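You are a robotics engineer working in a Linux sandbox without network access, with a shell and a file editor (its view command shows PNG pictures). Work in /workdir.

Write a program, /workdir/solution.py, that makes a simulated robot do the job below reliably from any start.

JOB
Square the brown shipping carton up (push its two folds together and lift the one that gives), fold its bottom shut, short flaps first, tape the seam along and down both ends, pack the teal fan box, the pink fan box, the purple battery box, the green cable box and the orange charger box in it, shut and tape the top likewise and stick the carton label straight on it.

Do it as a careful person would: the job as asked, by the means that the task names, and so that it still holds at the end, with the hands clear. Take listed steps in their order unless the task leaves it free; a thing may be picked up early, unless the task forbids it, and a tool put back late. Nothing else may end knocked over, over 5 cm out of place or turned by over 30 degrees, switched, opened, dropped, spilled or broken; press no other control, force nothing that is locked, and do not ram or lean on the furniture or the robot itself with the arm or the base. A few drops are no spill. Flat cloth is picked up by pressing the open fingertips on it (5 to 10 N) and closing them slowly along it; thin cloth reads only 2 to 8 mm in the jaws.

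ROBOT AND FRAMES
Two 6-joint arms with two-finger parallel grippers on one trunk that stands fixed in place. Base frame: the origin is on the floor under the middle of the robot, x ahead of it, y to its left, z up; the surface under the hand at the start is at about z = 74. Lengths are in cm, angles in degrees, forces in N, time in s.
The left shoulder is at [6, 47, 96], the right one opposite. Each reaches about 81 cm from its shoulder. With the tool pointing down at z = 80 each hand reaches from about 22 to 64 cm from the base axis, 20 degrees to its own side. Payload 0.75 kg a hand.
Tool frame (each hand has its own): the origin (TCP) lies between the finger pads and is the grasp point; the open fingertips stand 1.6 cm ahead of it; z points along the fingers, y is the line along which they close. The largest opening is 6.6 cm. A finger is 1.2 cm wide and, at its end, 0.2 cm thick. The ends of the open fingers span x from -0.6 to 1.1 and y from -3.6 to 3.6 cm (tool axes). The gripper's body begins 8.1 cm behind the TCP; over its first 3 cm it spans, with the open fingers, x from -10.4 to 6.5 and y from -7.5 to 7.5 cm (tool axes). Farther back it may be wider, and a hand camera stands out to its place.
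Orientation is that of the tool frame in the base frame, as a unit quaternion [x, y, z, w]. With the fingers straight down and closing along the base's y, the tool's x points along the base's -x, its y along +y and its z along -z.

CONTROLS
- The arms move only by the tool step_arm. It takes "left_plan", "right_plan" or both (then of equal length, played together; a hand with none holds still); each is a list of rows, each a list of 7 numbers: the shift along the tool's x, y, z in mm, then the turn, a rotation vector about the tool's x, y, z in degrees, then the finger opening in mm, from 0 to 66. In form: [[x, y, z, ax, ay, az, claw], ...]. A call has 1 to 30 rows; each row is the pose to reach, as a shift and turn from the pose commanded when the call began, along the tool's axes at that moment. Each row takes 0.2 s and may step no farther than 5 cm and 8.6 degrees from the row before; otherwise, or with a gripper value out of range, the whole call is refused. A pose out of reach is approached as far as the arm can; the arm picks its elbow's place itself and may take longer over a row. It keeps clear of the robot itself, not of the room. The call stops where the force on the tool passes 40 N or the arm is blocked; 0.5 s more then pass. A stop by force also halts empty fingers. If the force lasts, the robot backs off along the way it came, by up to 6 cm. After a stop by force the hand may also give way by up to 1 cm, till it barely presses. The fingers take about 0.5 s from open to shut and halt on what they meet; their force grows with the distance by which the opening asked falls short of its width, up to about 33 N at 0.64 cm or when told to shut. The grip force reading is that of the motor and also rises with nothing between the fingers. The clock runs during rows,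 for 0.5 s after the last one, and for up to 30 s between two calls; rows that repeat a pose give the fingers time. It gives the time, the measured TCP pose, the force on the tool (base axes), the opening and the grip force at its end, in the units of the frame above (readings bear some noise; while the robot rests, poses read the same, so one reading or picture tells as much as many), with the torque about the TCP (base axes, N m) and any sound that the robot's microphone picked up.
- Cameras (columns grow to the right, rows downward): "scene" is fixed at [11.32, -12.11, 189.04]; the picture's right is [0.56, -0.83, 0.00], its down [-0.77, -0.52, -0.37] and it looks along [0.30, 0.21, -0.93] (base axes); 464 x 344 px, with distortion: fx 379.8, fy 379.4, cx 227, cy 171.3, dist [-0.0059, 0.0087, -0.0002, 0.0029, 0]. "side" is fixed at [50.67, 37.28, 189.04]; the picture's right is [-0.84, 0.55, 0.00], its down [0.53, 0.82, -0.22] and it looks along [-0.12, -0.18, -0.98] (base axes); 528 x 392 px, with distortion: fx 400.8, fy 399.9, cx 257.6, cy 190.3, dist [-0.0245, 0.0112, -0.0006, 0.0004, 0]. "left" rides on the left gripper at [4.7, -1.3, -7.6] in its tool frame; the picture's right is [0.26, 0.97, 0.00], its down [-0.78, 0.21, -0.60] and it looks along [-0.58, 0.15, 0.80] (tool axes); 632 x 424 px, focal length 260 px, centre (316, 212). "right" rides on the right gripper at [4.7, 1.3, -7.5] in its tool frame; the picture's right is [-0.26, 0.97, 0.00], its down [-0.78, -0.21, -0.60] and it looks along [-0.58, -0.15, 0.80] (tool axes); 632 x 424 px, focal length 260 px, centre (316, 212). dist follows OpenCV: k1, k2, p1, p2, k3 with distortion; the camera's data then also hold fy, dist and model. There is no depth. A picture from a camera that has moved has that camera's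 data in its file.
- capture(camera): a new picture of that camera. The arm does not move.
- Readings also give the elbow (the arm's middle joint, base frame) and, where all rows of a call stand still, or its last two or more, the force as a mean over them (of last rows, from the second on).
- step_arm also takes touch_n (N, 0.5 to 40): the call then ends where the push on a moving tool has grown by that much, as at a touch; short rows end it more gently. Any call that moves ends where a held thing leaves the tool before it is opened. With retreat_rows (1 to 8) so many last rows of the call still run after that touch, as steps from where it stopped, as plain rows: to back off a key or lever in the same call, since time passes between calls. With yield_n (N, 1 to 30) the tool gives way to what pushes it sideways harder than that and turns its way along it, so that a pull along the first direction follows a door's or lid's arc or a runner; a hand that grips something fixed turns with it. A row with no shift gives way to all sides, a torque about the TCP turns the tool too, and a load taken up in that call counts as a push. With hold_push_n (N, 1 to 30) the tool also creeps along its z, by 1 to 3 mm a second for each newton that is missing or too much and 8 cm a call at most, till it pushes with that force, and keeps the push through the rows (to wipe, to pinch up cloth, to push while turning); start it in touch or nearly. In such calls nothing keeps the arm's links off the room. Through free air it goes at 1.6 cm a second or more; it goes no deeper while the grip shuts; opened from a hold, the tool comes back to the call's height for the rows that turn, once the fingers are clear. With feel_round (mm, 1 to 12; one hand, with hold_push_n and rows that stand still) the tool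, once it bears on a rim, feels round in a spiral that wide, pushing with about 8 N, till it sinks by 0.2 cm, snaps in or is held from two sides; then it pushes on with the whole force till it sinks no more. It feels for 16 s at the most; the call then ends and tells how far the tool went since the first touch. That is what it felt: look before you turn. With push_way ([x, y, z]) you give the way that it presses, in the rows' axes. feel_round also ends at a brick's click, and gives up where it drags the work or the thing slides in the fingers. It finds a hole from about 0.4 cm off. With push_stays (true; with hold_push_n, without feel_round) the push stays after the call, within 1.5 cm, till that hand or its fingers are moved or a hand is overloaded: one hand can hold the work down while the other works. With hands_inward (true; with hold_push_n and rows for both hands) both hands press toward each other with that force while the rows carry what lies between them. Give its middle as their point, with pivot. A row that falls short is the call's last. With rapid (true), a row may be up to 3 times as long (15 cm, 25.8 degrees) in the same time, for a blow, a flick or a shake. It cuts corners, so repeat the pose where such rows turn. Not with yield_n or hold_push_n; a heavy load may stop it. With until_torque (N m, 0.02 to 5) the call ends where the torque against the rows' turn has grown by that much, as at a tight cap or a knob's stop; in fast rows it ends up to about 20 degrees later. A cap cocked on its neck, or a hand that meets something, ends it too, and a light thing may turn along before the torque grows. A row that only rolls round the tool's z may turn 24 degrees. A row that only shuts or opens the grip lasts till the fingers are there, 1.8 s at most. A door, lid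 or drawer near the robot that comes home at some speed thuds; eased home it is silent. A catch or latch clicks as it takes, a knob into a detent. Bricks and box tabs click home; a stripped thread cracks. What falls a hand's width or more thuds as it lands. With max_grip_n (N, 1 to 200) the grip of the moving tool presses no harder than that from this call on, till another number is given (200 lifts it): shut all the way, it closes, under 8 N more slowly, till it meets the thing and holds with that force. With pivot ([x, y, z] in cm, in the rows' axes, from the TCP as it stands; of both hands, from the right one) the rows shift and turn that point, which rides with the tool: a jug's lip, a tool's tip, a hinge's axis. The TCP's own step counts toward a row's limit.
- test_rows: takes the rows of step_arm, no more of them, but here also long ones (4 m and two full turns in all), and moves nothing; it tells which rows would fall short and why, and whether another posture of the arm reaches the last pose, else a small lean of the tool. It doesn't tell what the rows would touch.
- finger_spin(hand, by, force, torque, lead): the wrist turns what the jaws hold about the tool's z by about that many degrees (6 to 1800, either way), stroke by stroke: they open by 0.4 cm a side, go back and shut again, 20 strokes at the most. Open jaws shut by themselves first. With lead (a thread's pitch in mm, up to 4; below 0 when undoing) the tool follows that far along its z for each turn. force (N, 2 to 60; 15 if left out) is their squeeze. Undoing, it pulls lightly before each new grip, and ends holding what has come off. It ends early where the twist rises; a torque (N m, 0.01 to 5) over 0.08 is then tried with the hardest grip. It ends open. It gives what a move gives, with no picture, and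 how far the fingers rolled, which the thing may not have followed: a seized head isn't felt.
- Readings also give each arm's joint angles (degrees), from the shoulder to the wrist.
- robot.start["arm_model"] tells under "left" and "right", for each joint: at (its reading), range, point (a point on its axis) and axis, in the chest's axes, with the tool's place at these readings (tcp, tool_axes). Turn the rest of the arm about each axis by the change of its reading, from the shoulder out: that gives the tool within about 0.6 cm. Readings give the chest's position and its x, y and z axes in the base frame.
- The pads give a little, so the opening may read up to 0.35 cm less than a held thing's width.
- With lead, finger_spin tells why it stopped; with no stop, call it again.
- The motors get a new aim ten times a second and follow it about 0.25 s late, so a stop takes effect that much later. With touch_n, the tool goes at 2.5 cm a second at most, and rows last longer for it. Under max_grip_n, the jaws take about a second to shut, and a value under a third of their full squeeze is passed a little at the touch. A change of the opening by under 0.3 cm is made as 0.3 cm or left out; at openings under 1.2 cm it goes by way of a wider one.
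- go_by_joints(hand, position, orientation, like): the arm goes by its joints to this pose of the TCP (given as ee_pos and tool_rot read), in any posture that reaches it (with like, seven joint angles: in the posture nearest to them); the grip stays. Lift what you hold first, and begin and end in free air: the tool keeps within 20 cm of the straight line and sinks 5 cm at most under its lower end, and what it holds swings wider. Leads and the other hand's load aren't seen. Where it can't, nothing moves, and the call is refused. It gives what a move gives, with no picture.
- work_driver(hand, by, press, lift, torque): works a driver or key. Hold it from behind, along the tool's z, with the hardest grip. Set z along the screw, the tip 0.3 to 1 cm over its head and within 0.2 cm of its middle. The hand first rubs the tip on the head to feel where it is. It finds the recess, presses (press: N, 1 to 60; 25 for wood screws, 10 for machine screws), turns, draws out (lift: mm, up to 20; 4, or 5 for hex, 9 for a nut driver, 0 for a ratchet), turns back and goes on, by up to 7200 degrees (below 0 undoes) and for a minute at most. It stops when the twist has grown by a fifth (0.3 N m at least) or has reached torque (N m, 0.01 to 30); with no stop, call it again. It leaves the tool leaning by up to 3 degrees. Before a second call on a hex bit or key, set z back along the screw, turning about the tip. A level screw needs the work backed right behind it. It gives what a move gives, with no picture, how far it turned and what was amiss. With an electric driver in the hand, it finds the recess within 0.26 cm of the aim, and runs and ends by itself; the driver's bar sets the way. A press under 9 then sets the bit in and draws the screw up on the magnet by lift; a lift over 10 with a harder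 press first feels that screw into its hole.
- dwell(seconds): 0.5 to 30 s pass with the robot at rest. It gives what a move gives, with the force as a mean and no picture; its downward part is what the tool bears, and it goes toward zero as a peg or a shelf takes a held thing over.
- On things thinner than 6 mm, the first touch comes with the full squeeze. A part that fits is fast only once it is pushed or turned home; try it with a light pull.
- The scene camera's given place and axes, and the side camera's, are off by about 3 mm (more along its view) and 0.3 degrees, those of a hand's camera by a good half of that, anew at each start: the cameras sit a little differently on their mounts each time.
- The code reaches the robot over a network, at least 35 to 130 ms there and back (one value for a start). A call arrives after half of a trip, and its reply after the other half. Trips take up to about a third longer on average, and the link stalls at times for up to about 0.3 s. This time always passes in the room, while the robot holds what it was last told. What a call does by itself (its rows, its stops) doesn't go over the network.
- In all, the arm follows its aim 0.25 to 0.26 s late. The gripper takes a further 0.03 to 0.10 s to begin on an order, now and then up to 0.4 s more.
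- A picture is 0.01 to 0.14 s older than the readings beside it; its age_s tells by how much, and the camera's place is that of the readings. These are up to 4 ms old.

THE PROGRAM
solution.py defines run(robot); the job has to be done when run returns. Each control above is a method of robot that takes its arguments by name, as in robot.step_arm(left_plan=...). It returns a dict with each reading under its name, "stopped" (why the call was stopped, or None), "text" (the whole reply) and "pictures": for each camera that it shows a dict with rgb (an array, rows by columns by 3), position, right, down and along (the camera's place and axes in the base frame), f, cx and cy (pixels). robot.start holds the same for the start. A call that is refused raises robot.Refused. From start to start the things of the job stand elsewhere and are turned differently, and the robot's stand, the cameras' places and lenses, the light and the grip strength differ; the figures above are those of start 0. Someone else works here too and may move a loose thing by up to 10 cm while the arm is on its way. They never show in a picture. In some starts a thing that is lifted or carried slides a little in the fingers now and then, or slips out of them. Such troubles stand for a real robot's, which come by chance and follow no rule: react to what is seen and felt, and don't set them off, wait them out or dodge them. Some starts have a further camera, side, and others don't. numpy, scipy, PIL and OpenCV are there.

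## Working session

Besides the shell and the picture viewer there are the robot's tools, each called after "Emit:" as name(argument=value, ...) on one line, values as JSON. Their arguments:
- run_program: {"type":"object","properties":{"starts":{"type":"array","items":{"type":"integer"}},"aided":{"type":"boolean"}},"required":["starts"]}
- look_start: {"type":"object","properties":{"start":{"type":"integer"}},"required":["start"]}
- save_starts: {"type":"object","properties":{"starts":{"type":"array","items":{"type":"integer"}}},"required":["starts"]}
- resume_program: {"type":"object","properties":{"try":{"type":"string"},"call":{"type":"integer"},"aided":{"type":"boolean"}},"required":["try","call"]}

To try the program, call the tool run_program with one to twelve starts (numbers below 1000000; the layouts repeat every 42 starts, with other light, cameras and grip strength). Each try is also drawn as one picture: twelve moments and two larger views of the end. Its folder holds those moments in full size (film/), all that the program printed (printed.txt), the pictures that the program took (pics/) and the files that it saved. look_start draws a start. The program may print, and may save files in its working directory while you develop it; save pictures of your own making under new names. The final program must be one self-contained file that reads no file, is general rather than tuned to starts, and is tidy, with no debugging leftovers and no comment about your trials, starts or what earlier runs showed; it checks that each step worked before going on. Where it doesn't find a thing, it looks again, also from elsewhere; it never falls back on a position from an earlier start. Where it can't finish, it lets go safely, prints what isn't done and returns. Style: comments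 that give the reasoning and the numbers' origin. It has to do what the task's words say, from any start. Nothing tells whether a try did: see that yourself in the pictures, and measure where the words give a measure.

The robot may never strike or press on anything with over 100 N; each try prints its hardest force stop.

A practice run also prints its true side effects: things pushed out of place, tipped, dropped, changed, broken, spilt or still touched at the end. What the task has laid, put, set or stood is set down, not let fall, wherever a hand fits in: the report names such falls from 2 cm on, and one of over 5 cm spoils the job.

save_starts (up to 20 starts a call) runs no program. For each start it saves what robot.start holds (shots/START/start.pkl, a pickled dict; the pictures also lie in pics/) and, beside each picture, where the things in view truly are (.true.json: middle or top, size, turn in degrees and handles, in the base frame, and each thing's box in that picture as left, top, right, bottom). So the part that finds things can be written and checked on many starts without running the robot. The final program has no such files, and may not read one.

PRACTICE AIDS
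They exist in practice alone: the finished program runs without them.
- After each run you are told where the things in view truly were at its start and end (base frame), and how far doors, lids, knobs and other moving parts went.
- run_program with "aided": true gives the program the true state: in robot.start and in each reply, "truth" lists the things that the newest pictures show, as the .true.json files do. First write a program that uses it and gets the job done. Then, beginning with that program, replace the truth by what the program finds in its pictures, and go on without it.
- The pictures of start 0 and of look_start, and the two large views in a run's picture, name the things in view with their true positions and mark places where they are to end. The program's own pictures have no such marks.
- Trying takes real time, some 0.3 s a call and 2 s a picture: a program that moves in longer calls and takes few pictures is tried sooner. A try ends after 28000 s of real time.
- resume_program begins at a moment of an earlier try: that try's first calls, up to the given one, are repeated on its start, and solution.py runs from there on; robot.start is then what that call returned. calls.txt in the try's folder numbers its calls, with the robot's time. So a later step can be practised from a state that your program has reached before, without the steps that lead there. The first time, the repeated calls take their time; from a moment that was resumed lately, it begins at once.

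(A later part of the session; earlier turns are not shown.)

```bash
cd /workdir; cat src/5_carton.py; cat src/6_flaps.py
```

```text
# ---------------------------------------------------------------------------------------------
# Squaring, turning and tumbling the carton
# ---------------------------------------------------------------------------------------------

FLAT_HALF = 21.4  # from the flat carton's middle to a fold


def finger(side):
    """The end of one open finger, in the tool's axes."""
    return vec(0, side * OPEN / 2, 1.6)


class Handler(Bench):

    def make_room(self):
        """Slides the flat carton under two fingertips to where the hands fit in beside its folds."""
        hands = np.array([(x, side * (FLAT_HALF + out), z) for x in (-1.5, 0, 1.5)
                          for side, out, z in ((1, 1.4, 0), (1, 3.4, 3), (1, 5.6, 6.4), (-1, 1.4, 0), (-1, 3.6, 5.6))])
        rim = np.array([(x, y, 0.5) for x in np.linspace(-14.2, 14.2, 13) for y in np.linspace(-FLAT_HALF, FLAT_HALF, 19)
                        if abs(x) > 14 or abs(y) > 21])

        def cost(place):
            effort = 0.3 * place.distance(now) + 0.02 * abs(place.yaw - now.yaw) + (4 + 3 * attempt) * (place != now)
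            reach = max(place.x - 45, 0) + max(place.y - 13, 0) + 2 * max(max(self.near + 11, 33) - place.x, 0)
            return effort + reach + 0.5 * max(abs(place.yaw) - 7, 0)

        def tip(arm, place, height, push=0 * Z):
            return arm.reaching(Way(place(0, 13 * arm.side, height), DOWN, 0, push))

        for attempt in range(3):
            now = self.carton
            places = [Place(now.x + dx, now.y + dy, now.yaw * share) for dx in range(-12, 9)
                      for dy in np.arange(-9, 9.1, 0.5) for share in (0, 0.25, 0.5, 0.75, 1)]
            # The hands may also take the folds a little off their middle.
            choices = {aside: self.roomiest(places, np.r_[hands + aside * X, rim], 0.6, cost) for aside in (0, -1.5, -3, 2)}
            self.aside = min(choices, key=lambda aside: choices[aside][0] + abs(aside))
            goal = choices[self.aside][1]
            print('roomiest', np.round(list(vars(goal).values()), 1), self.aside, round(choices[self.aside][0], 1))
            if goal == now:
                return
            self.move({arm: tip(arm, now, 12) for arm in self.both}, swing=True)
            self.move({arm: tip(arm, now, 3) for arm in self.both})
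            # The table's friction, about half the push, is added along the way.
            drag = {arm: 2.5 * unit(tip(arm, goal, 0).point - tip(arm, now, 0).point) - 5 * Z for arm in self.both}
            self.move({arm: [tip(arm, now, 1, -5 * Z), tip(arm, goal, 1, drag[arm]), tip(arm, goal, 1),
                             tip(arm, goal, 4), tip(arm, goal, 12)] for arm in self.both}, step=1)
            self.withdraw(*self.both)
            self.carton = goal
            self.find_carton(FLAT_CARTON, *self.both, spread=(6, 6, 15))

    def on_edge(self, floor, angle, push=(0, 0), off=(0, 0)):
        """The open right hand astride the tube's upper edge: one pad beside it, one fingertip on top.

        `floor` is the wall that lies on the table; `push` and `off` are inward and upward.
        """
        tilt = np.interp(angle, (10, 30), (18, 24))
        depth = OPEN * sin(tilt)
        return Way(floor(*upper_edge(-1, angle) + (self.aside, off[0] + depth * sin(tilt), off[1] - depth)),
                   floor.axes @ rot(X, tilt) @ DOWN, OPEN, floor.axes @ vec(0, *push), finger(-1))

    def at_fold(self, floor, angle, push, off=0.0, height=0.0):
        """The left fingers as a stop at the fold that stays down, leaning clear of the rising wall."""
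        return Way(floor(self.aside, LONG - 0.1 + off, self.level[self.left] + height + np.interp(angle, (10, 40), (0, 0.5))),
                   floor.axes @ rot(X, -max(19, angle - 50)) @ DOWN, 0, floor.axes @ vec(0, -push, -push / 8))

    def prise(self, force):
        """Pushes the folds together and lifts the right one; tells whether the carton gave.

        Flat, it is close to a dead centre: it opens only if the long walls take the push, so the
        left fingers lean until their tip meets the lower layer and the right ones bear on the upper.
        """
        floor = self.carton.moved(0, FLAT_HALF - LONG + BOARD)

        def station(arm, angle, push, off, height):
            if arm is self.left:
                return self.at_fold(floor, angle, push, off, height - 0.25)
            return Way(floor(*upper_edge(-1, angle) + (self.aside, 0.3 - off, self.level[arm] + height - 1.3)),
                       floor.axes @ rot(X, 3 + 0.5 * angle) @ DOWN, 0, floor.axes @ Y * push)

        def go(*stations, **how):
            self.move({arm: [station(arm, *numbers) for numbers in stations] for arm in self.both}, **how)

        def apart(distance):
            print('apart', np.linalg.norm(self.left.here().point - self.right.here().point))
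            return abs(np.linalg.norm(self.left.here().point - self.right.here().point) - distance) < 1.3

        self.level = dict.fromkeys(self.both, 0.0)
        go((2, 0, 1, 12), swing=True)
        go((2, 0, 1, 2))
        self.arms.settle(*self.both)
        for arm in self.both:
            down = station(arm, 2, 0, 1, -1)
            self.level[arm] = self.arms.touch(arm, down, 6, step=0.2) + down.point[2] - TABLE
            self.move({arm: station(arm, 2, 0, 1, 0.3)}, touching=True)
        print('level', np.round(list(self.level.values()), 2))
        if max(self.level.values()) < 0.6:  # else a hand has come down on something
            go((2, 0, 1, 0), (2, 2, 0, 0), (2, 8, 0, 0), (2, force, 0, 0), (8, force, 0, 0), step=0.6, hold=2)
            if apart(2 * FLAT_HALF):
                go((12, 18, 0, 0), (17, 14, 0, 0), (25, 10, 0, 0), (45, 6, 0, 0), step=0.8)
                # Opened to 45 degrees, the folds are 2.8 cm closer than those of a carton lifted flat.
                if apart(2 * FLAT_HALF - 2.8):
                    go((62, 5, 0, 0), (45, 2, 0, 0), (30, 0, 0, 0), (15, 0, 1.3, 0), step=1.5, touching=True)
                    self.move({self.right: self.right.way.shifted(7 * Z)})
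                    self.carton = floor
                    return True
                go((25, 6, 0, 0), (2, 6, 0, 0), step=1.5)
        go((2, 0, 1, 0.5), (2, 0, 1, 12), step=1.5)
        self.withdraw(*self.both)
        return False

    def open_up(self, sagged):
        """Raises the tube against the left fingers, sliding it along to give them room, and holds it."""
        floor = self.carton
        for height, swing in ((9, True), (2, False), (0.1, False)):
            self.move({self.left: self.at_fold(floor, sagged, 0, 0.8, height),
                       self.right: self.on_edge(floor, sagged, off=(-1, height))}, step=2, swing=swing, touching=height < 1)
        slide = np.clip(floor.y - 3, 0, 16.5)
        stations = [(floor.moved(0, np.interp(angle, (max(sagged, 25), 80), (0, -slide))), angle, 5)
                    for angle in np.linspace(sagged, 80, 6)]
        self.move({self.left: [self.at_fold(*station) for station in stations],
                   self.right: [self.on_edge(at, angle, (push, 0), (0, 0.3)) for at, angle, push in stations]},
                  step=1, turn=4)
        self.carton = stations[-1][0]
        self.move({self.right: self.on_edge(self.carton, 80, (3, -8))})
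        aside = self.at_fold(self.carton, 80, 0, 3, 3)
        self.move({self.left: [self.at_fold(self.carton, 80, 0, 1.5, 1.5), aside, aside.shifted(19 * Z)]})

    def overbend(self, start):
        """The left fingertips lean the tube over to the folds' limit of 135 degrees and let the card set.

        Held there for some seconds, it springs back by just the 45 degrees to square.
        """
        def on_top(angle, push=0.0, height=0.0):
            return Way(self.carton(*upper_edge(1, angle) + (0, -5, height)), self.carton.axes @ DOWN, 0, -push * Z)

        self.move({self.left: on_top(start, 0, 4)}, swing=True)
        self.move({self.left: on_top(start, 7)}, step=1)
        if self.right.way.push.any():
            self.move({self.right: [self.on_edge(self.carton, start, off=off) for off in ((-1, 1), (-5, 7))]})
        self.move({self.left: [on_top(a, np.interp(a, (100, 125), (7, 2))) for a in np.linspace(start, 137, 8)]}, step=1)
        self.arms.wait(6)
        self.move({self.left: [*(on_top(a, 2) for a in np.linspace(135, 93, 6)), on_top(93, 0, 1), on_top(93, 0, 6)]}, step=1)
        self.withdraw(*self.both)

    def find_tube(self):
        views = self.views(*self.both)
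        numbers = self.carton.x, self.carton.y, self.carton.yaw, 80
        for spread in ((8, 8, 15, 70), (2, 2, 5, 10)):
            numbers = fit(views, CARD, tube, numbers, spread)
        self.carton, self.angle = Place(*numbers[:3]), numbers[3]
        print('tube', np.round(numbers, 1))
        if abs(self.angle - 90) > 84:  # flat, whose place is its middle
            self.carton, self.angle = self.carton.moved(0, (BOARD - WIDE) * cos(self.angle)), None

    def open_flat(self):
        for force in (22, 26, 28):
            self.find_carton(FLAT_CARTON, *self.both)
            self.make_room()
            if self.prise(force):
                self.angle = 11
                return
        raise Trouble("the flat carton does not open")

    def square(self):
        if self.angle is not None:
            self.find_tube()
        for _ in range(4):
            if self.angle is None:
                self.open_flat()
            if self.angle < 65:
                self.open_up(self.angle)
            self.overbend(80 if self.angle < 65 else self.angle)
            self.find_tube()
            if self.angle is not None and abs(self.angle - 90) < 9:
                return
        raise Trouble("the carton does not stay square")

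    def on_flap_edge(self, arm, place, foot, pitch, height, claw, back=0.0, angle=90):
        """A hand at the short flap that faces the robot while the carton lies; at a pitch of 90 it stands.

        `foot` is how far the carton reaches from its walls' middle to the end that it will stand on.
        The hands are nearly level and high on the flaps: so they pass over the robot's base plate
        at first, and are still within reach at the end.
        """
        frame, skew = place.axes @ rot(Y, pitch), rot(X, angle - 90)
        middle = place(0, 0, WIDE * cos(pitch) + foot * sin(pitch) + height)
        point = vec(2.6 - WALL / 2 - FLAP - back, arm.side * (LONG - BOARD / 2), -WIDE) + skew @ Z * (WIDE + 6.9)
        return Way(middle + frame @ point, frame @ skew @ pointing(0, self.dip + 2 * back), claw, at=TCP)

    def choose_dip(self):
        """The flattest grip on the lying carton's flaps at which the hands' cameras clear the base plate."""
        for self.dip in range(3, 16, 2):
            ways = {arm: self.on_flap_edge(arm, self.carton, 0, 0, -0.3, 0, 0, self.angle) for arm in self.both}
            if all(clearance(*arm.forward(arm.asked(way)), BASE) > 0.3 for arm, way in ways.items()):
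                return

    def choose_spot(self, nearest, foot):
        """Where the standing carton is worked on: well on the table, in reach and with room to turn it."""
        def cost(place):
            beyond = any(arm.solve(self.on_flap_edge(arm, place, foot, 90, 0.5, 0), spare=2) is None for arm in self.both)
            return 0.3 * abs(place.y - 4) + 0.4 * place.x + 6 * max(self.near + 10.2 - place.x, 0) + 100 * beyond

        places = [Place(x, y) for x in np.arange(nearest, 45, 0.5) for y in np.arange(-4, 14, 0.5)]
        _, self.spot = self.roomiest(places, np.r_[disc(16.2, (0, 0, 0.5)), disc(17.5, (0, 0, 6))], 0.5, cost)

    def stand_up(self, foot, first=0):
        """Pinches the short flaps of the carton, which lies or stands at the `first` pitch, and stands it on the spot."""
        start = self.carton

        def go(*stations, **how):
            self.move({arm: [self.on_flap_edge(arm, place, foot, *rest) for place, *rest in stations]
                       for arm in self.both}, **how)

        go((start, first, 8 * cos(first), 5, 6, self.angle), swing=True)
        go((start, first, 0, 5, 6, self.angle))
        go((start, first, 0, 5, 0, self.angle), step=1.5)
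        self.arms.grip(0, *self.both)
        if not all(0.1 < arm.opening < 0.5 for arm in self.both):
            raise Trouble("the fingers missed the carton's flaps")
        go((start, first, 1.5, 0), *((start.toward(self.spot, share), first + share * (90 - first),
                                      np.interp(share, (0.83, 1), (1.5, 0.4)), 0) for share in np.arange(1, 10) / 9),
           step=2, turn=6)
        go((self.spot, 90, -0.3, 0), step=0.4, hold=2, touching=True)
        self.arms.grip(4, *self.both)
        self.move({arm: [replace(arm.way.shifted(vec(-4, 0, 0.5)), axes=pointing(0, 80)),
                         replace(arm.way.shifted(vec(-6, 0, 6)), axes=pointing(0, 65))] for arm in self.both}, step=2)
        self.withdraw(*self.both)
        self.carton, self.angle = self.spot, 90

    def stand_on_head(self):
        self.choose_dip()
        self.choose_spot(34, WALL / 2 + FLAP)
        self.stand_up(WALL / 2 + FLAP)
        self.find_carton(carton(WALL + 2 * FLAP, 0.4), *self.both)

    def lay_over(self):
        """Tips the carton, taped end away from the robot, onto its side; its end walls now bear a squeeze."""
        self.dip = 3
        self.choose_spot(38.5, WALL / 2 + BOARD)
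        start = self.carton
        goal = Place(self.spot.x + 1, self.spot.y)

        def station(arm, pitch, height, out=0.0, push=0.0):
            place = start.toward(goal, min(pitch / 40, 1))
            frame, outward = place.axes @ rot(Y, pitch), place.axes @ Y * arm.side
            middle = place(0, 0, (WALL / 2 + FLAP) * cos(pitch) + WIDE * sin(pitch) + height)
            return Way(middle + frame @ vec(-5, 0, -1) + outward * (LONG + out),
                       place.axes @ rot(X, 6 * arm.side) @ rot(Y, 0.87 * pitch + 10) @ pointing(-90 * arm.side, 0),
                       OPEN, -push * outward, vec(0, 0, 1.6))

        def go(*stations, **how):
            self.move({arm: [station(arm, *numbers) for numbers in stations] for arm in self.both}, **how)

        go((0, 8, 4), swing=True)
        go((0, 0, 3))
        go((0, 0, 0), (0, 0, 0, 10), step=0.8, hold=1)
        go((0, 3, 0, 10), step=1.2)
        go(*((pitch, 3, 0, 10) for pitch in range(10, 91, 20)), step=2)
        go((90, -0.5, 0, 10), step=1, hold=1)
        go((90, 0, 0.5), (90, 0, 3), step=1.2)
        go((90, 15, 6))
        self.withdraw(*self.both)
        self.carton, self.angle = goal, 90
        self.find_carton(LYING_CARTON, *self.both, spread=(5, 3, 10))

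    def stand_upright(self):
        self.choose_dip()
        self.stand_up(WALL / 2 + BOARD)
        self.find_carton(OPEN_CARTON, *self.both)

    def twist_to(self, goal, top, wall):
        """Turns the shut carton between open fingertips, the left ones on the wall that faces `wall`.

        They slide on the card, so only their push turns it; packed, it needs them toward opposite corners.
        """
        start = self.carton
        squeeze, aside, dip = (7, 0, 58) if self.boxes else (15, 2.5 * np.clip((goal.yaw - start.yaw) / 20, -1, 1), 65)

        def on_wall(arm, place, out, height=0.0, push=0.0):
            azimuth = place.yaw + wall + (0 if arm is self.left else 180)
            normal, along, _ = rot(Z, azimuth).T
            point = place(0, 0, top - 2.5 + height) + normal * ((LONG if wall % 180 else WIDE) + out) - along * aside
            return arm.reaching(Way(point, pointing(azimuth + 180, dip), OPEN, -push * normal))

        def go(*stations, **how):
            self.move({arm: [on_wall(arm, *station) for station in stations] for arm in self.both}, **how)

        go((start, 2, 7), swing=True)
        go((start, 2.5, 4.5), (start, 2))
        go(*((start.toward(goal, share), 0, 0, squeeze) for share in np.linspace(0, 1, 10)), step=1.3)
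        go((goal, 1.2), (goal, 2, 4), (goal, 2, 7))
        self.carton = goal
        self.withdraw(*self.both)
        self.find_carton(carton(top), *self.both, spread=(3, 3, 15))

    def turn_round(self, top):
        """By 180 degrees in three strokes, so that the other end faces the right hand."""
        for wall, yaw in ((90, 45), (0, 135), (-90, 180)):
            self.twist_to(replace(self.spot, yaw=yaw), top, wall)
        if abs(self.carton.yaw - 180) > 8:
            self.twist_to(replace(self.spot, yaw=180), top, -90)
        self.carton = self.carton.moved(yaw=-180)


# ---------------------------------------------------------------------------------------------
# Folding the flaps
# ---------------------------------------------------------------------------------------------

def on_flap(hinge, inward, angle, radius, off):
    """The point `off` outside a flap that is folded in by `angle` from upright."""
    return hinge + radius * (sin(angle) * inward + cos(angle) * Z) + off * (sin(angle) * Z - cos(angle) * inward)


class Folder(Handler):
    """`rim` is the height of the long flaps' folds; those of the short ones lie a card's thickness lower."""

    def tip(self, point, azimuth, dip, roll=0, claw=0.0, down=0.0):
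        """A hand in the carton's frame. Of an open one the finger farther from the robot is placed."""
        return Way(self.carton(*point), self.carton.axes @ pointing(azimuth, dip, roll), claw, -down * Z,
                   vec(0, -np.sign(azimuth) * claw / 2, TIP[2]))

    def on_long(self, rim, side, angle, y, radius, dip, roll=0, claw=OPEN, force=3.0):
        """The outer fingertip on the far (side 1) or near long flap, pushing square to it."""
        hinge = vec(side * (WIDE - BOARD), y, rim)
        way = self.tip(on_flap(hinge, -side * X, angle, radius, 0.4), -90 * side, dip, roll, claw)
        return replace(way, at=vec(0, claw / 2, TIP[2]), push=self.carton.axes @ on_flap(0 * Z, -side * X, angle, 0, -force))

    def crease_short_flaps(self, rim):
        """Folds both in at once, so that the pushes cancel, and holds them past level to set."""
        def station(arm, angle, radius=6.5, off=0.5):
            point = on_flap(vec(0, arm.side * (LONG - BOARD), rim - BOARD), -arm.side * Y, angle, radius, off)
            return self.tip(point, -90 * arm.side, 56)

        self.move({arm: station(arm, 0, 13, 3.5) for arm in self.both}, swing=True)
        self.move({arm: [station(arm, 0, 7, 3.5), *(station(arm, a) for a in np.linspace(0, 106, 10))]
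                   for arm in self.both}, step=1.5, touching=True)
        self.arms.wait(4)
        self.move({arm: [station(arm, 90, 6, 1), station(arm, 90, 4.5, 6)] for arm in self.both}, step=2)

    def fold_long_flaps(self, rim):
        """Ends with the left fingertips on both long flaps, astride the seam.

        The short flaps spring up by 30 degrees or more and would jam the long ones. So each hand holds
        one down, and the right hand's free finger starts the near long flap over them. The carton is
        so light that a flap only folds while one of the hands presses it onto the table.
        """
        left, right = self.both

        def on_short(height, down=0.0):
            return self.tip((4, LONG - 4.5, rim + height), -90, 30, down=down)

        def astride(x, height, roll, claw=OPEN, deep=3.6, down=0.0):
            return self.tip((x, deep + BOARD - LONG, rim + height), 90, 30, roll, claw, down)

        self.move({left: on_short(9), right: astride(-4.5, 10, 0, OPEN, -3)}, swing=True)
        self.move({left: [on_short(7), on_short(5)], right: [astride(-4.5, 7, 0, deep=-3), astride(-4.5, 4.5, 0, deep=2)]})
        # Behind their tips the fingers bear on the end walls' rims.
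        self.move({left: [on_short(-0.8), on_short(-1.1, 14)],
                   right: [astride(-4.5, -0.8, 0), astride(-4.5, -1.1, 0, down=12)]}, step=1.2, hold=1)
        # The inner finger rolls on the rim like a wheel, so that it does not drag the carton.
        self.move({right: [astride(x, height, roll, claw, down=12) for x, height, roll, claw in (
            (-4.1, -0.8, 30, OPEN), (-3.6, -0.5, 60, OPEN), (-3.1, -0.3, 85, OPEN), (-3, -0.3, 85, 5.6),
            (-3, -0.3, 85, 4.6))]}, step=0.8, turn=6)
        # Under 45 degrees the short flaps would wedge it, so the outer finger stays on it all the way down.
        self.move({right: [self.on_long(rim, -1, angle, -6.7, 6.6, 30, roll, claw) for angle, roll, claw in (
            (57, 75, 4.4), (59, 55, 4.8), (61, 45, 5.3), (63, 35, 5.8), (75, 15, 5.8), (85, 0, 5.8))]}, step=0.8, turn=6)
        self.move({right: [self.on_long(rim, -1, 90, -6.7, 6.4, 40, -10, claw, 5) for claw in (5.8, 4.4, 3, 1.5, 0)]}, step=0.8, turn=6)
        self.fold_far_flap(rim)

    def fold_far_flap(self, rim):
        """With the right fingertips on the near flap.

        The far one takes some 6 N, more than the table's friction holds, so the right hand backs the near wall.
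        """
        left, right = self.both

        def backing(x, roll, claw=OPEN, down=5.0):
            return self.tip((x, -3, rim + 0.4), 90, 45, roll, claw, down)

        self.move({right: [*(backing(-4.8, 10, claw) for claw in (0, 1.6, 3.2, 4.8, OPEN)), backing(-4.8, -22),
                           backing(-3.9, -22, down=12)]}, step=0.8, turn=6)
        self.move({left: [replace(left.way.shifted(3 * Z), push=0 * Z), self.tip((4, 17, rim + 8), -90, 48),
                          *(self.on_long(rim, 1, -20, y, 7.8, 58, force=0) for y in (17, 0))]}, step=2)
        fold = [self.on_long(rim, 1, angle, y, radius, dip, force=force) for angle, y, radius, dip, force in (
            (-5, 0, 7.6, 58, 0), (10, 0, 7.6, 58, 4), (25, 0, 7.6, 58, 5), (40, 0, 7.6, 58, 5), (55, 0, 7.3, 58, 5),
            (70, 2, 6.8, 55, 5), (85, 6, 6.2, 50, 4), (90, 7, 5.8, 48, 12))]
        self.move({left: fold, right: [replace(right.way, push=right.way.push - way.push * (0.6, 0.6, 0)) for way in fold]},
                  step=1.2)
        free = backing(-4.5, 0, down=0).shifted(2.5 * Z)
        self.move({right: [free, free.backed(9)]}, step=2)
```

```bash
cd /workdir; cat src/7_tape.py; cat src/4_bench.py
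```

```text
# ---------------------------------------------------------------------------------------------
# Taping
# ---------------------------------------------------------------------------------------------

# In the gun's frame: where the handle is gripped, the roller's middle, and the centre of its 4.5 N.
HANDLE, ROLLER, GUN_CENTRE = vec(-8.5, -1.8, 2.9), vec(14.1, -5.0, 3.4), vec(2.5, 0.2, 2.9)
ROLLER_RADIUS, NOSE, TAPE = 1.1, 23.5, 4.8
IN_LINE = np.column_stack([Z, Y, -X])  # the gun's axes in the tool's, with the handle along the fingers


class Taper(Folder):

    def on_handle(self, raised=0.0, claw=0.0):
        """The hand on the gun's handle, which is raised about the nose; at 50 degrees they are in line."""
        frame = self.gun.axes @ rot(X, self.lean)
        return Way(self.gun(*HANDLE) + NOSE * frame @ vec(1 - cos(raised), 0, sin(raised)),
                   frame @ pointing(0, np.interp(raised, (10, 50), (90, 50))), claw, at=TCP)

    def hanging(self, height):
        return Way(self.gun(*HANDLE + (-2, -0.6 * self.lean, NOSE + height)), self.gun.axes @ DOWN, 0, at=TCP)

    def take_gun(self, top):
        """Takes the gun so that it points along the fingers; held crosswise it would twist out of them.

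        With its nose left on the table, it turns between the pads as the handle is raised.
        """
        right = self.right

        def hover(gun):
            self.gun = gun
            for self.lean in range(0, 21, 4):  # away from the carton, if that is within the hand's width
                way = self.on_handle(claw=5.6)
                if clearance(way.tcp, way.axes, [Block(self.carton, (2 * WIDE, 2 * LONG, top))]) > 0.7:
                    break
            return way.backed(11)

        for _ in range(3):
            self.approach(right, GUN, self.gun, hover, self.seek_gun)
            self.move({right: self.on_handle(claw=5.6)}, step=1.5)
            self.arms.grip(0, right)
            if 1.9 < right.opening < 2.5:
                self.move({right: [self.on_handle(a) for a in range(4, 53, 4)]}, step=2, turn=5)
                right.load = 4.5, IN_LINE @ (GUN_CENTRE - HANDLE)
                self.move({right: [self.on_handle(50).toward(self.hanging(4), 0.5).shifted(1.5 * Z), self.hanging(4)]},
                          step=1.5, turn=4)
                return
            self.arms.grip(5.6, right)
            self.move({right: hover(self.gun)})
        raise Trouble("the tape gun's handle cannot be gripped")

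    def put_gun(self):
        right = self.right
        self.move({right: self.hanging(5)}, swing=True)
        self.move({right: self.on_handle(50).shifted(2 * Z)}, step=1.5, turn=4, touching=True)
        right.load = None
        self.move({right: [self.on_handle(a) for a in range(50, 5, -4)]}, step=2, turn=5, touching=True)
        self.arms.touch(right, self.on_handle().shifted(-0.6 * Z), 10, step=0.25)
        self.arms.grip(5.6, right)
        self.move({right: self.on_handle(claw=5.6).backed(12)})

    def return_gun(self):
        """From wherever the hand is with it: up and off the carton first."""
        right = self.right
        if right.load and right.opening > 1:
            if right.way.point[1] > self.carton.y - LONG - 8:
                self.move({right: replace(right.way.shifted(vec(0, -2, 4)), push=0 * Z)})
            self.move({right: self.rolling(-23, max(right.way.point[2] - TABLE, 12), 70)})
            self.put_gun()
        right.load = None

    def rolling(self, y, height, dip, along=0.0, down=0.0):
        """The gun's roller over the seam, its handle toward the right and raised by `dip`.

        Pressed down, the arm carries it sideways by a millimetre for each newton.
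        """
        twist = rot(Y, self.twist)
        return Way(self.carton(-0.1 * down, y, height), self.carton.axes @ pointing(90, dip, 90) @ twist.T, 0,
                   self.carton.axes @ vec(0, along, -down), twist @ IN_LINE @ (ROLLER - HANDLE))

    def aim_gun(self, top, start, taped):
        """Hovers over the seam and finds how far the gun is twisted between the pads.

        The tape only takes within 1.3 cm of the seam, which is 3 degrees of twist. The left hand looks
        along the seam, or at the first strip's end, and sees the tape at the gun's nose.
        """
        right, (across, ahead, _), self.twist = self.right, self.carton.axes.T, 0.0
        self.move({right: self.rolling(-20, max(top + 5, 18), 50)}, swing=True)
        for _ in range(4):
            self.move({right: self.rolling(start, top + ROLLER_RADIUS + 3, 45)})
            self.arms.settle(right)
            view, roller = self.eyes.hand(self.left), right.here(right.way.at).point
            nose, clear = view.band(view.tan, line(roller + ahead, 2 * Z), across, TAPE)
            if taped:
                seam, plain = view.band(view.tan, line(self.carton(0, LONG, top - 1), -2 * Z), across, TAPE)
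            else:
                seam, plain = view.band(view.shade, line(self.carton(0, 5, top), 6 * ahead), across, 0.3)
            print('aim', np.round([nose, clear, seam, plain], 2))
            if clear < 0.15:
                break
            off = nose - (seam if plain > 0.1 and abs(seam) < 1.5 else 0)
            self.twist -= np.degrees(off / NOSE)
            if abs(off) < 0.7:
                return
        raise Trouble("the tape gun sits askew in the hand")

    def lay_strip(self, top, start):
        """Rolls tape from `start` along the seam, over its right end and down the wall, and cuts it.

        It has been laid if it rips off the roll on each stretch and only snaps at the blade.
        The gun rocks in the jaws: on the top its roller trails by 2.5 cm, on the wall it hangs 2.7 cm low.
        """
        right, high, out = self.right, top + ROLLER_RADIUS, -LONG - ROLLER_RADIUS

        def roll(*stations, **how):
            self.arms.heard.clear()
            self.move({right: [self.rolling(*station) for station in stations]}, **how)
            return " ".join(self.arms.heard)

        roll((start, high + 2, 45))
        stretches = [roll((start, high + 0.5, 45), (start - 2, high - 0.8, 45, 0, 8), (start - 4, high - 0.8, 45, -2, 8), step=0.8)]
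        if "rip" not in stretches[0]:
            roll((start - 4, high + 3, 45))
            return False
        stretches += [roll((-5, high - 0.8, 45, -3, 8), (out - 0.5, high - 0.8, 36, -1, 8), step=1)]
        corner = roll((out - 2, high + 0.4, 31, -2, 1), step=0.6)
        corner += roll((out - 1.5, top, 30, 0, 1), (out + 0.4, top - 0.2, 30, 6, 2), (out + 0.4, top - 1.3, 30, 6, 3), step=0.8)
        low = max(top - 5.5, 7)  # where the nose still clears the table
        wall = roll((out + 0.4, low, 30, 6, 3), step=1)
        cut = roll((out - 0.6, low - 0.3, 48, 4, 3), (out - 2.2, low - 0.5, 65, 3, 2), step=1.5, turn=4)
        cut += roll((out - 4, low - 0.5, 65, 0, 1), (out - 9, low - 0.5, 65), step=1.5)
        print('strip', stretches, [corner, wall, cut])
        return (all("rip" in heard for heard in (*stretches, corner + wall))
                and "snap" not in "".join(stretches) + corner and "snap" in wall + cut)

    def tape_right_end(self, top, start, taped):
        """With the left hand holding the flaps down; it lets go afterwards."""
        for _ in range(4):
            self.take_gun(top)
            self.aim_gun(top, start, taped)
            laid = self.lay_strip(top, start)
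            self.return_gun()
            if laid:
                break
        else:
            raise Trouble("the tape does not take")
        free = self.left.way.shifted(3 * Z, push=0 * Z)
        self.move({self.left: [free, free.backed(6)]})
        self.withdraw(*self.both)
        self.find_carton(carton(top), *self.both)

    def first_strip(self, top):
        self.withdraw(self.right)
        self.find_carton(carton(top), self.right)
        self.tape_right_end(top, 3, False)

    def second_strip(self, top):
        astride = self.tip((OPEN / 2, LONG - 1.6, top), -90, 38, claw=OPEN)
        self.move({self.left: astride.shifted(4 * Z)}, swing=True)
        self.move({self.left: [astride, replace(astride, push=-12 * Z)]}, step=1.2)
        self.tape_right_end(top, 8, True)


# ---------------------------------------------------------------------------------------------
# The bench: what stands where
# ---------------------------------------------------------------------------------------------

def looking(target, axes, distance):
    """Has the target in the half of the hand camera's picture that the fingers leave free."""
    return Way(target, axes, OPEN, at=vec(4.7, 0, -7.6) + distance * vec(-sin(17), 0, cos(17)))


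class Bench:
    """Finds the things and keeps their places."""

    def __init__(self, robot):
        self.arms = Arms(robot)
        self.eyes = Eyes(robot, self.arms)
        self.left, self.right = self.both = self.arms.both
        self.move = self.arms.move
        self.carton = self.angle = self.spot = self.gun = self.label = None
        self.twist = 0.0
        self.boxes = {}

    def lookout(self, arm, back=0):
        """High and to the side of the carton, looking at it and hiding little from the fixed cameras."""
        return looking(vec(37, 4, 80), pointing(-70 * arm.side, 62), 47 + back)

    def withdraw(self, *arms):
        self.move({arm: self.lookout(arm) for arm in arms}, step=4, turn=8, swing=True)

    def views(self, *arms):
        return self.eyes.room() + [self.eyes.hand(arm) for arm in arms]

    def sweep(self, arm):
        """Views of this arm's side of the table from above, for what the fixed cameras miss."""
        for x, y in ((33, 40), (50, 36), (42, 20)):
            self.move({arm: looking(vec(x, y * arm.side, TABLE), DOWN, 42)}, step=4, turn=8, swing=True)
            yield self.eyes.hand(arm)

    def seek(self, thing, arm, views, allowed=lambda points: True):
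        """The thing's place, if need be after looking from elsewhere."""
        place = thing.search(views, allowed)
        if place is None:
            views = list(self.sweep(arm))
            place = thing.search(views + self.eyes.room(), allowed)
            self.withdraw(arm)
        if place is None:
            raise Trouble(f"the {thing.name} is nowhere to be seen")
        return place

    def seek_box(self, colour, views):
        """The orange box is nearly the colour of the carton and of the leaflet's drawings; it is not sought there."""
        def allowed(points):
            beside = (np.abs(self.carton.local(points)[..., :2]) > self.footprint).any(-1)
            return (beside & (points[..., 1] > 8) & ((points[..., 0] < self.far) | (points[..., 1] > 28))
                    if colour == "orange" else points[..., 1] > -15)
        return self.seek(BOXES[colour], self.left, views, allowed)

    def seek_gun(self, views):
        return self.seek(GUN, self.right, views, lambda points: points[..., 1] < 5)

    def seek_label(self, views):
        return self.seek(LABEL, self.right, views, lambda points: points[..., 1] < -18)

    def survey(self):
        """Calibrates the arms, lines the fixed cameras up with them on the flat carton, and finds all things."""
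        self.arms.zero(*self.both)
        self.eyes.calibrate()
        self.withdraw(*self.both)
        views = self.views(*self.both)
        rough = self.seek(FLAT_CARTON, self.right, views)
        self.carton, self.footprint = FLAT_CARTON.refine(views[-2:], rough) or rough, (15, 22)
        self.eyes.line_up(views, CARD, placed(self.carton, *FLAT_CARTON.parts))
        self.move({arm: looking(vec(41, 38 * arm.side, TABLE), DOWN, 45) for arm in self.both},
                  step=4, turn=8, swing=True)
        views += [self.eyes.hand(arm) for arm in self.both]
        self.measure_table(views)
        self.gun, self.label = self.seek_gun(views), self.seek_label(views)
        self.boxes = {colour: self.seek_box(colour, views) for colour in BOXES}
        self.withdraw(*self.both)

    def measure_table(self, views):
        """The table's near edge, the wall 5 cm beyond its left end, and the leaflet's foot behind the carton."""
        grid = table_grid(0)
        green = np.max([view.sample(view.mask("table"), grid) for view in views[-2:]], axis=0)
        self.near = grid[np.argmax(green.mean(1) > 0.1), 0, 0]
        self.wall = grid[0, green.mean(0) > 0.1, 1].max(initial=55) + 5
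        steepest = min(views[:len(self.eyes.fixed)], key=lambda view: view.axes[2, 2])
        paper = cv2.blur(steepest.sample(steepest.mask("white"), grid), (9, 3)) > 0.6
        paper &= (grid[..., 0] > 45) & (np.abs(grid[..., 1] - 5) < 20)
        self.far = grid[paper, 0].min(initial=76)

    def gap(self, points):
        """How far each point is from the loose things and the leaflet."""
        blocks = [*gun_blocks(self.gun), feeder_block(self.label),
                  *(Block(place, SIZES[colour]) for colour, place in self.boxes.items())]
        return np.min([self.far - points[..., 0], *(b.gap(points) for b in blocks)], axis=0)

    def roomiest(self, places, points, margin, cost):
        """The cost and the cheapest of these places, where the points keep their margin or come nearest to it."""
        turns = {yaw: points @ rot(Z, yaw).T for yaw in {place.yaw for place in places}}
        lack = np.maximum(margin - self.gap(np.array([turns[p.yaw] + (p.x, p.y, TABLE) for p in places])), 0).max(1)
        costs = 20 * lack + [cost(place) for place in places]
        return costs.min(), places[costs.argmin()]

    def find_carton(self, thing, *arms, spread=(3, 3, 10)):
        """Looks where the carton was left, then as far around as someone may have moved it."""
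        for attempt in range(3):
            views = self.views(*arms)
            place = thing.refine(views, self.carton, spread)
            if place is None or place.distance(self.carton) > 3:
                place = thing.refine(views, thing.refine(views, self.carton, (12, 12, 30)) or self.carton, spread)
            if place:
                self.carton = replace(place, yaw=self.carton.yaw + wrap(place.yaw - self.carton.yaw, 180))
                return views
            if arms:
                self.move({arm: self.lookout(arm, 3 + 3 * attempt) for arm in arms}, swing=True)
        raise Trouble("the carton does not look as it should by now")

    def approach(self, arm, thing, place, hover, seek):
        """Hovers over the thing until a look from there finds it right under the hand."""
        for attempt in range(5):
            self.move({arm: hover(place)}, step=4, swing=True)
            self.arms.settle(arm)
            found = thing.refine([self.eyes.hand(arm)], place)
            print('approach', thing.name, *(np.round(list(vars(p).values()), 2) for p in (place, found) if p))
            if found and found.distance(place) < 1.5:
                hover(found)
                return found
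            if found is None:
                self.withdraw(arm)
            place = found or seek(self.views(arm))
        raise Trouble(f"the {thing.name} is not found from near by")
```

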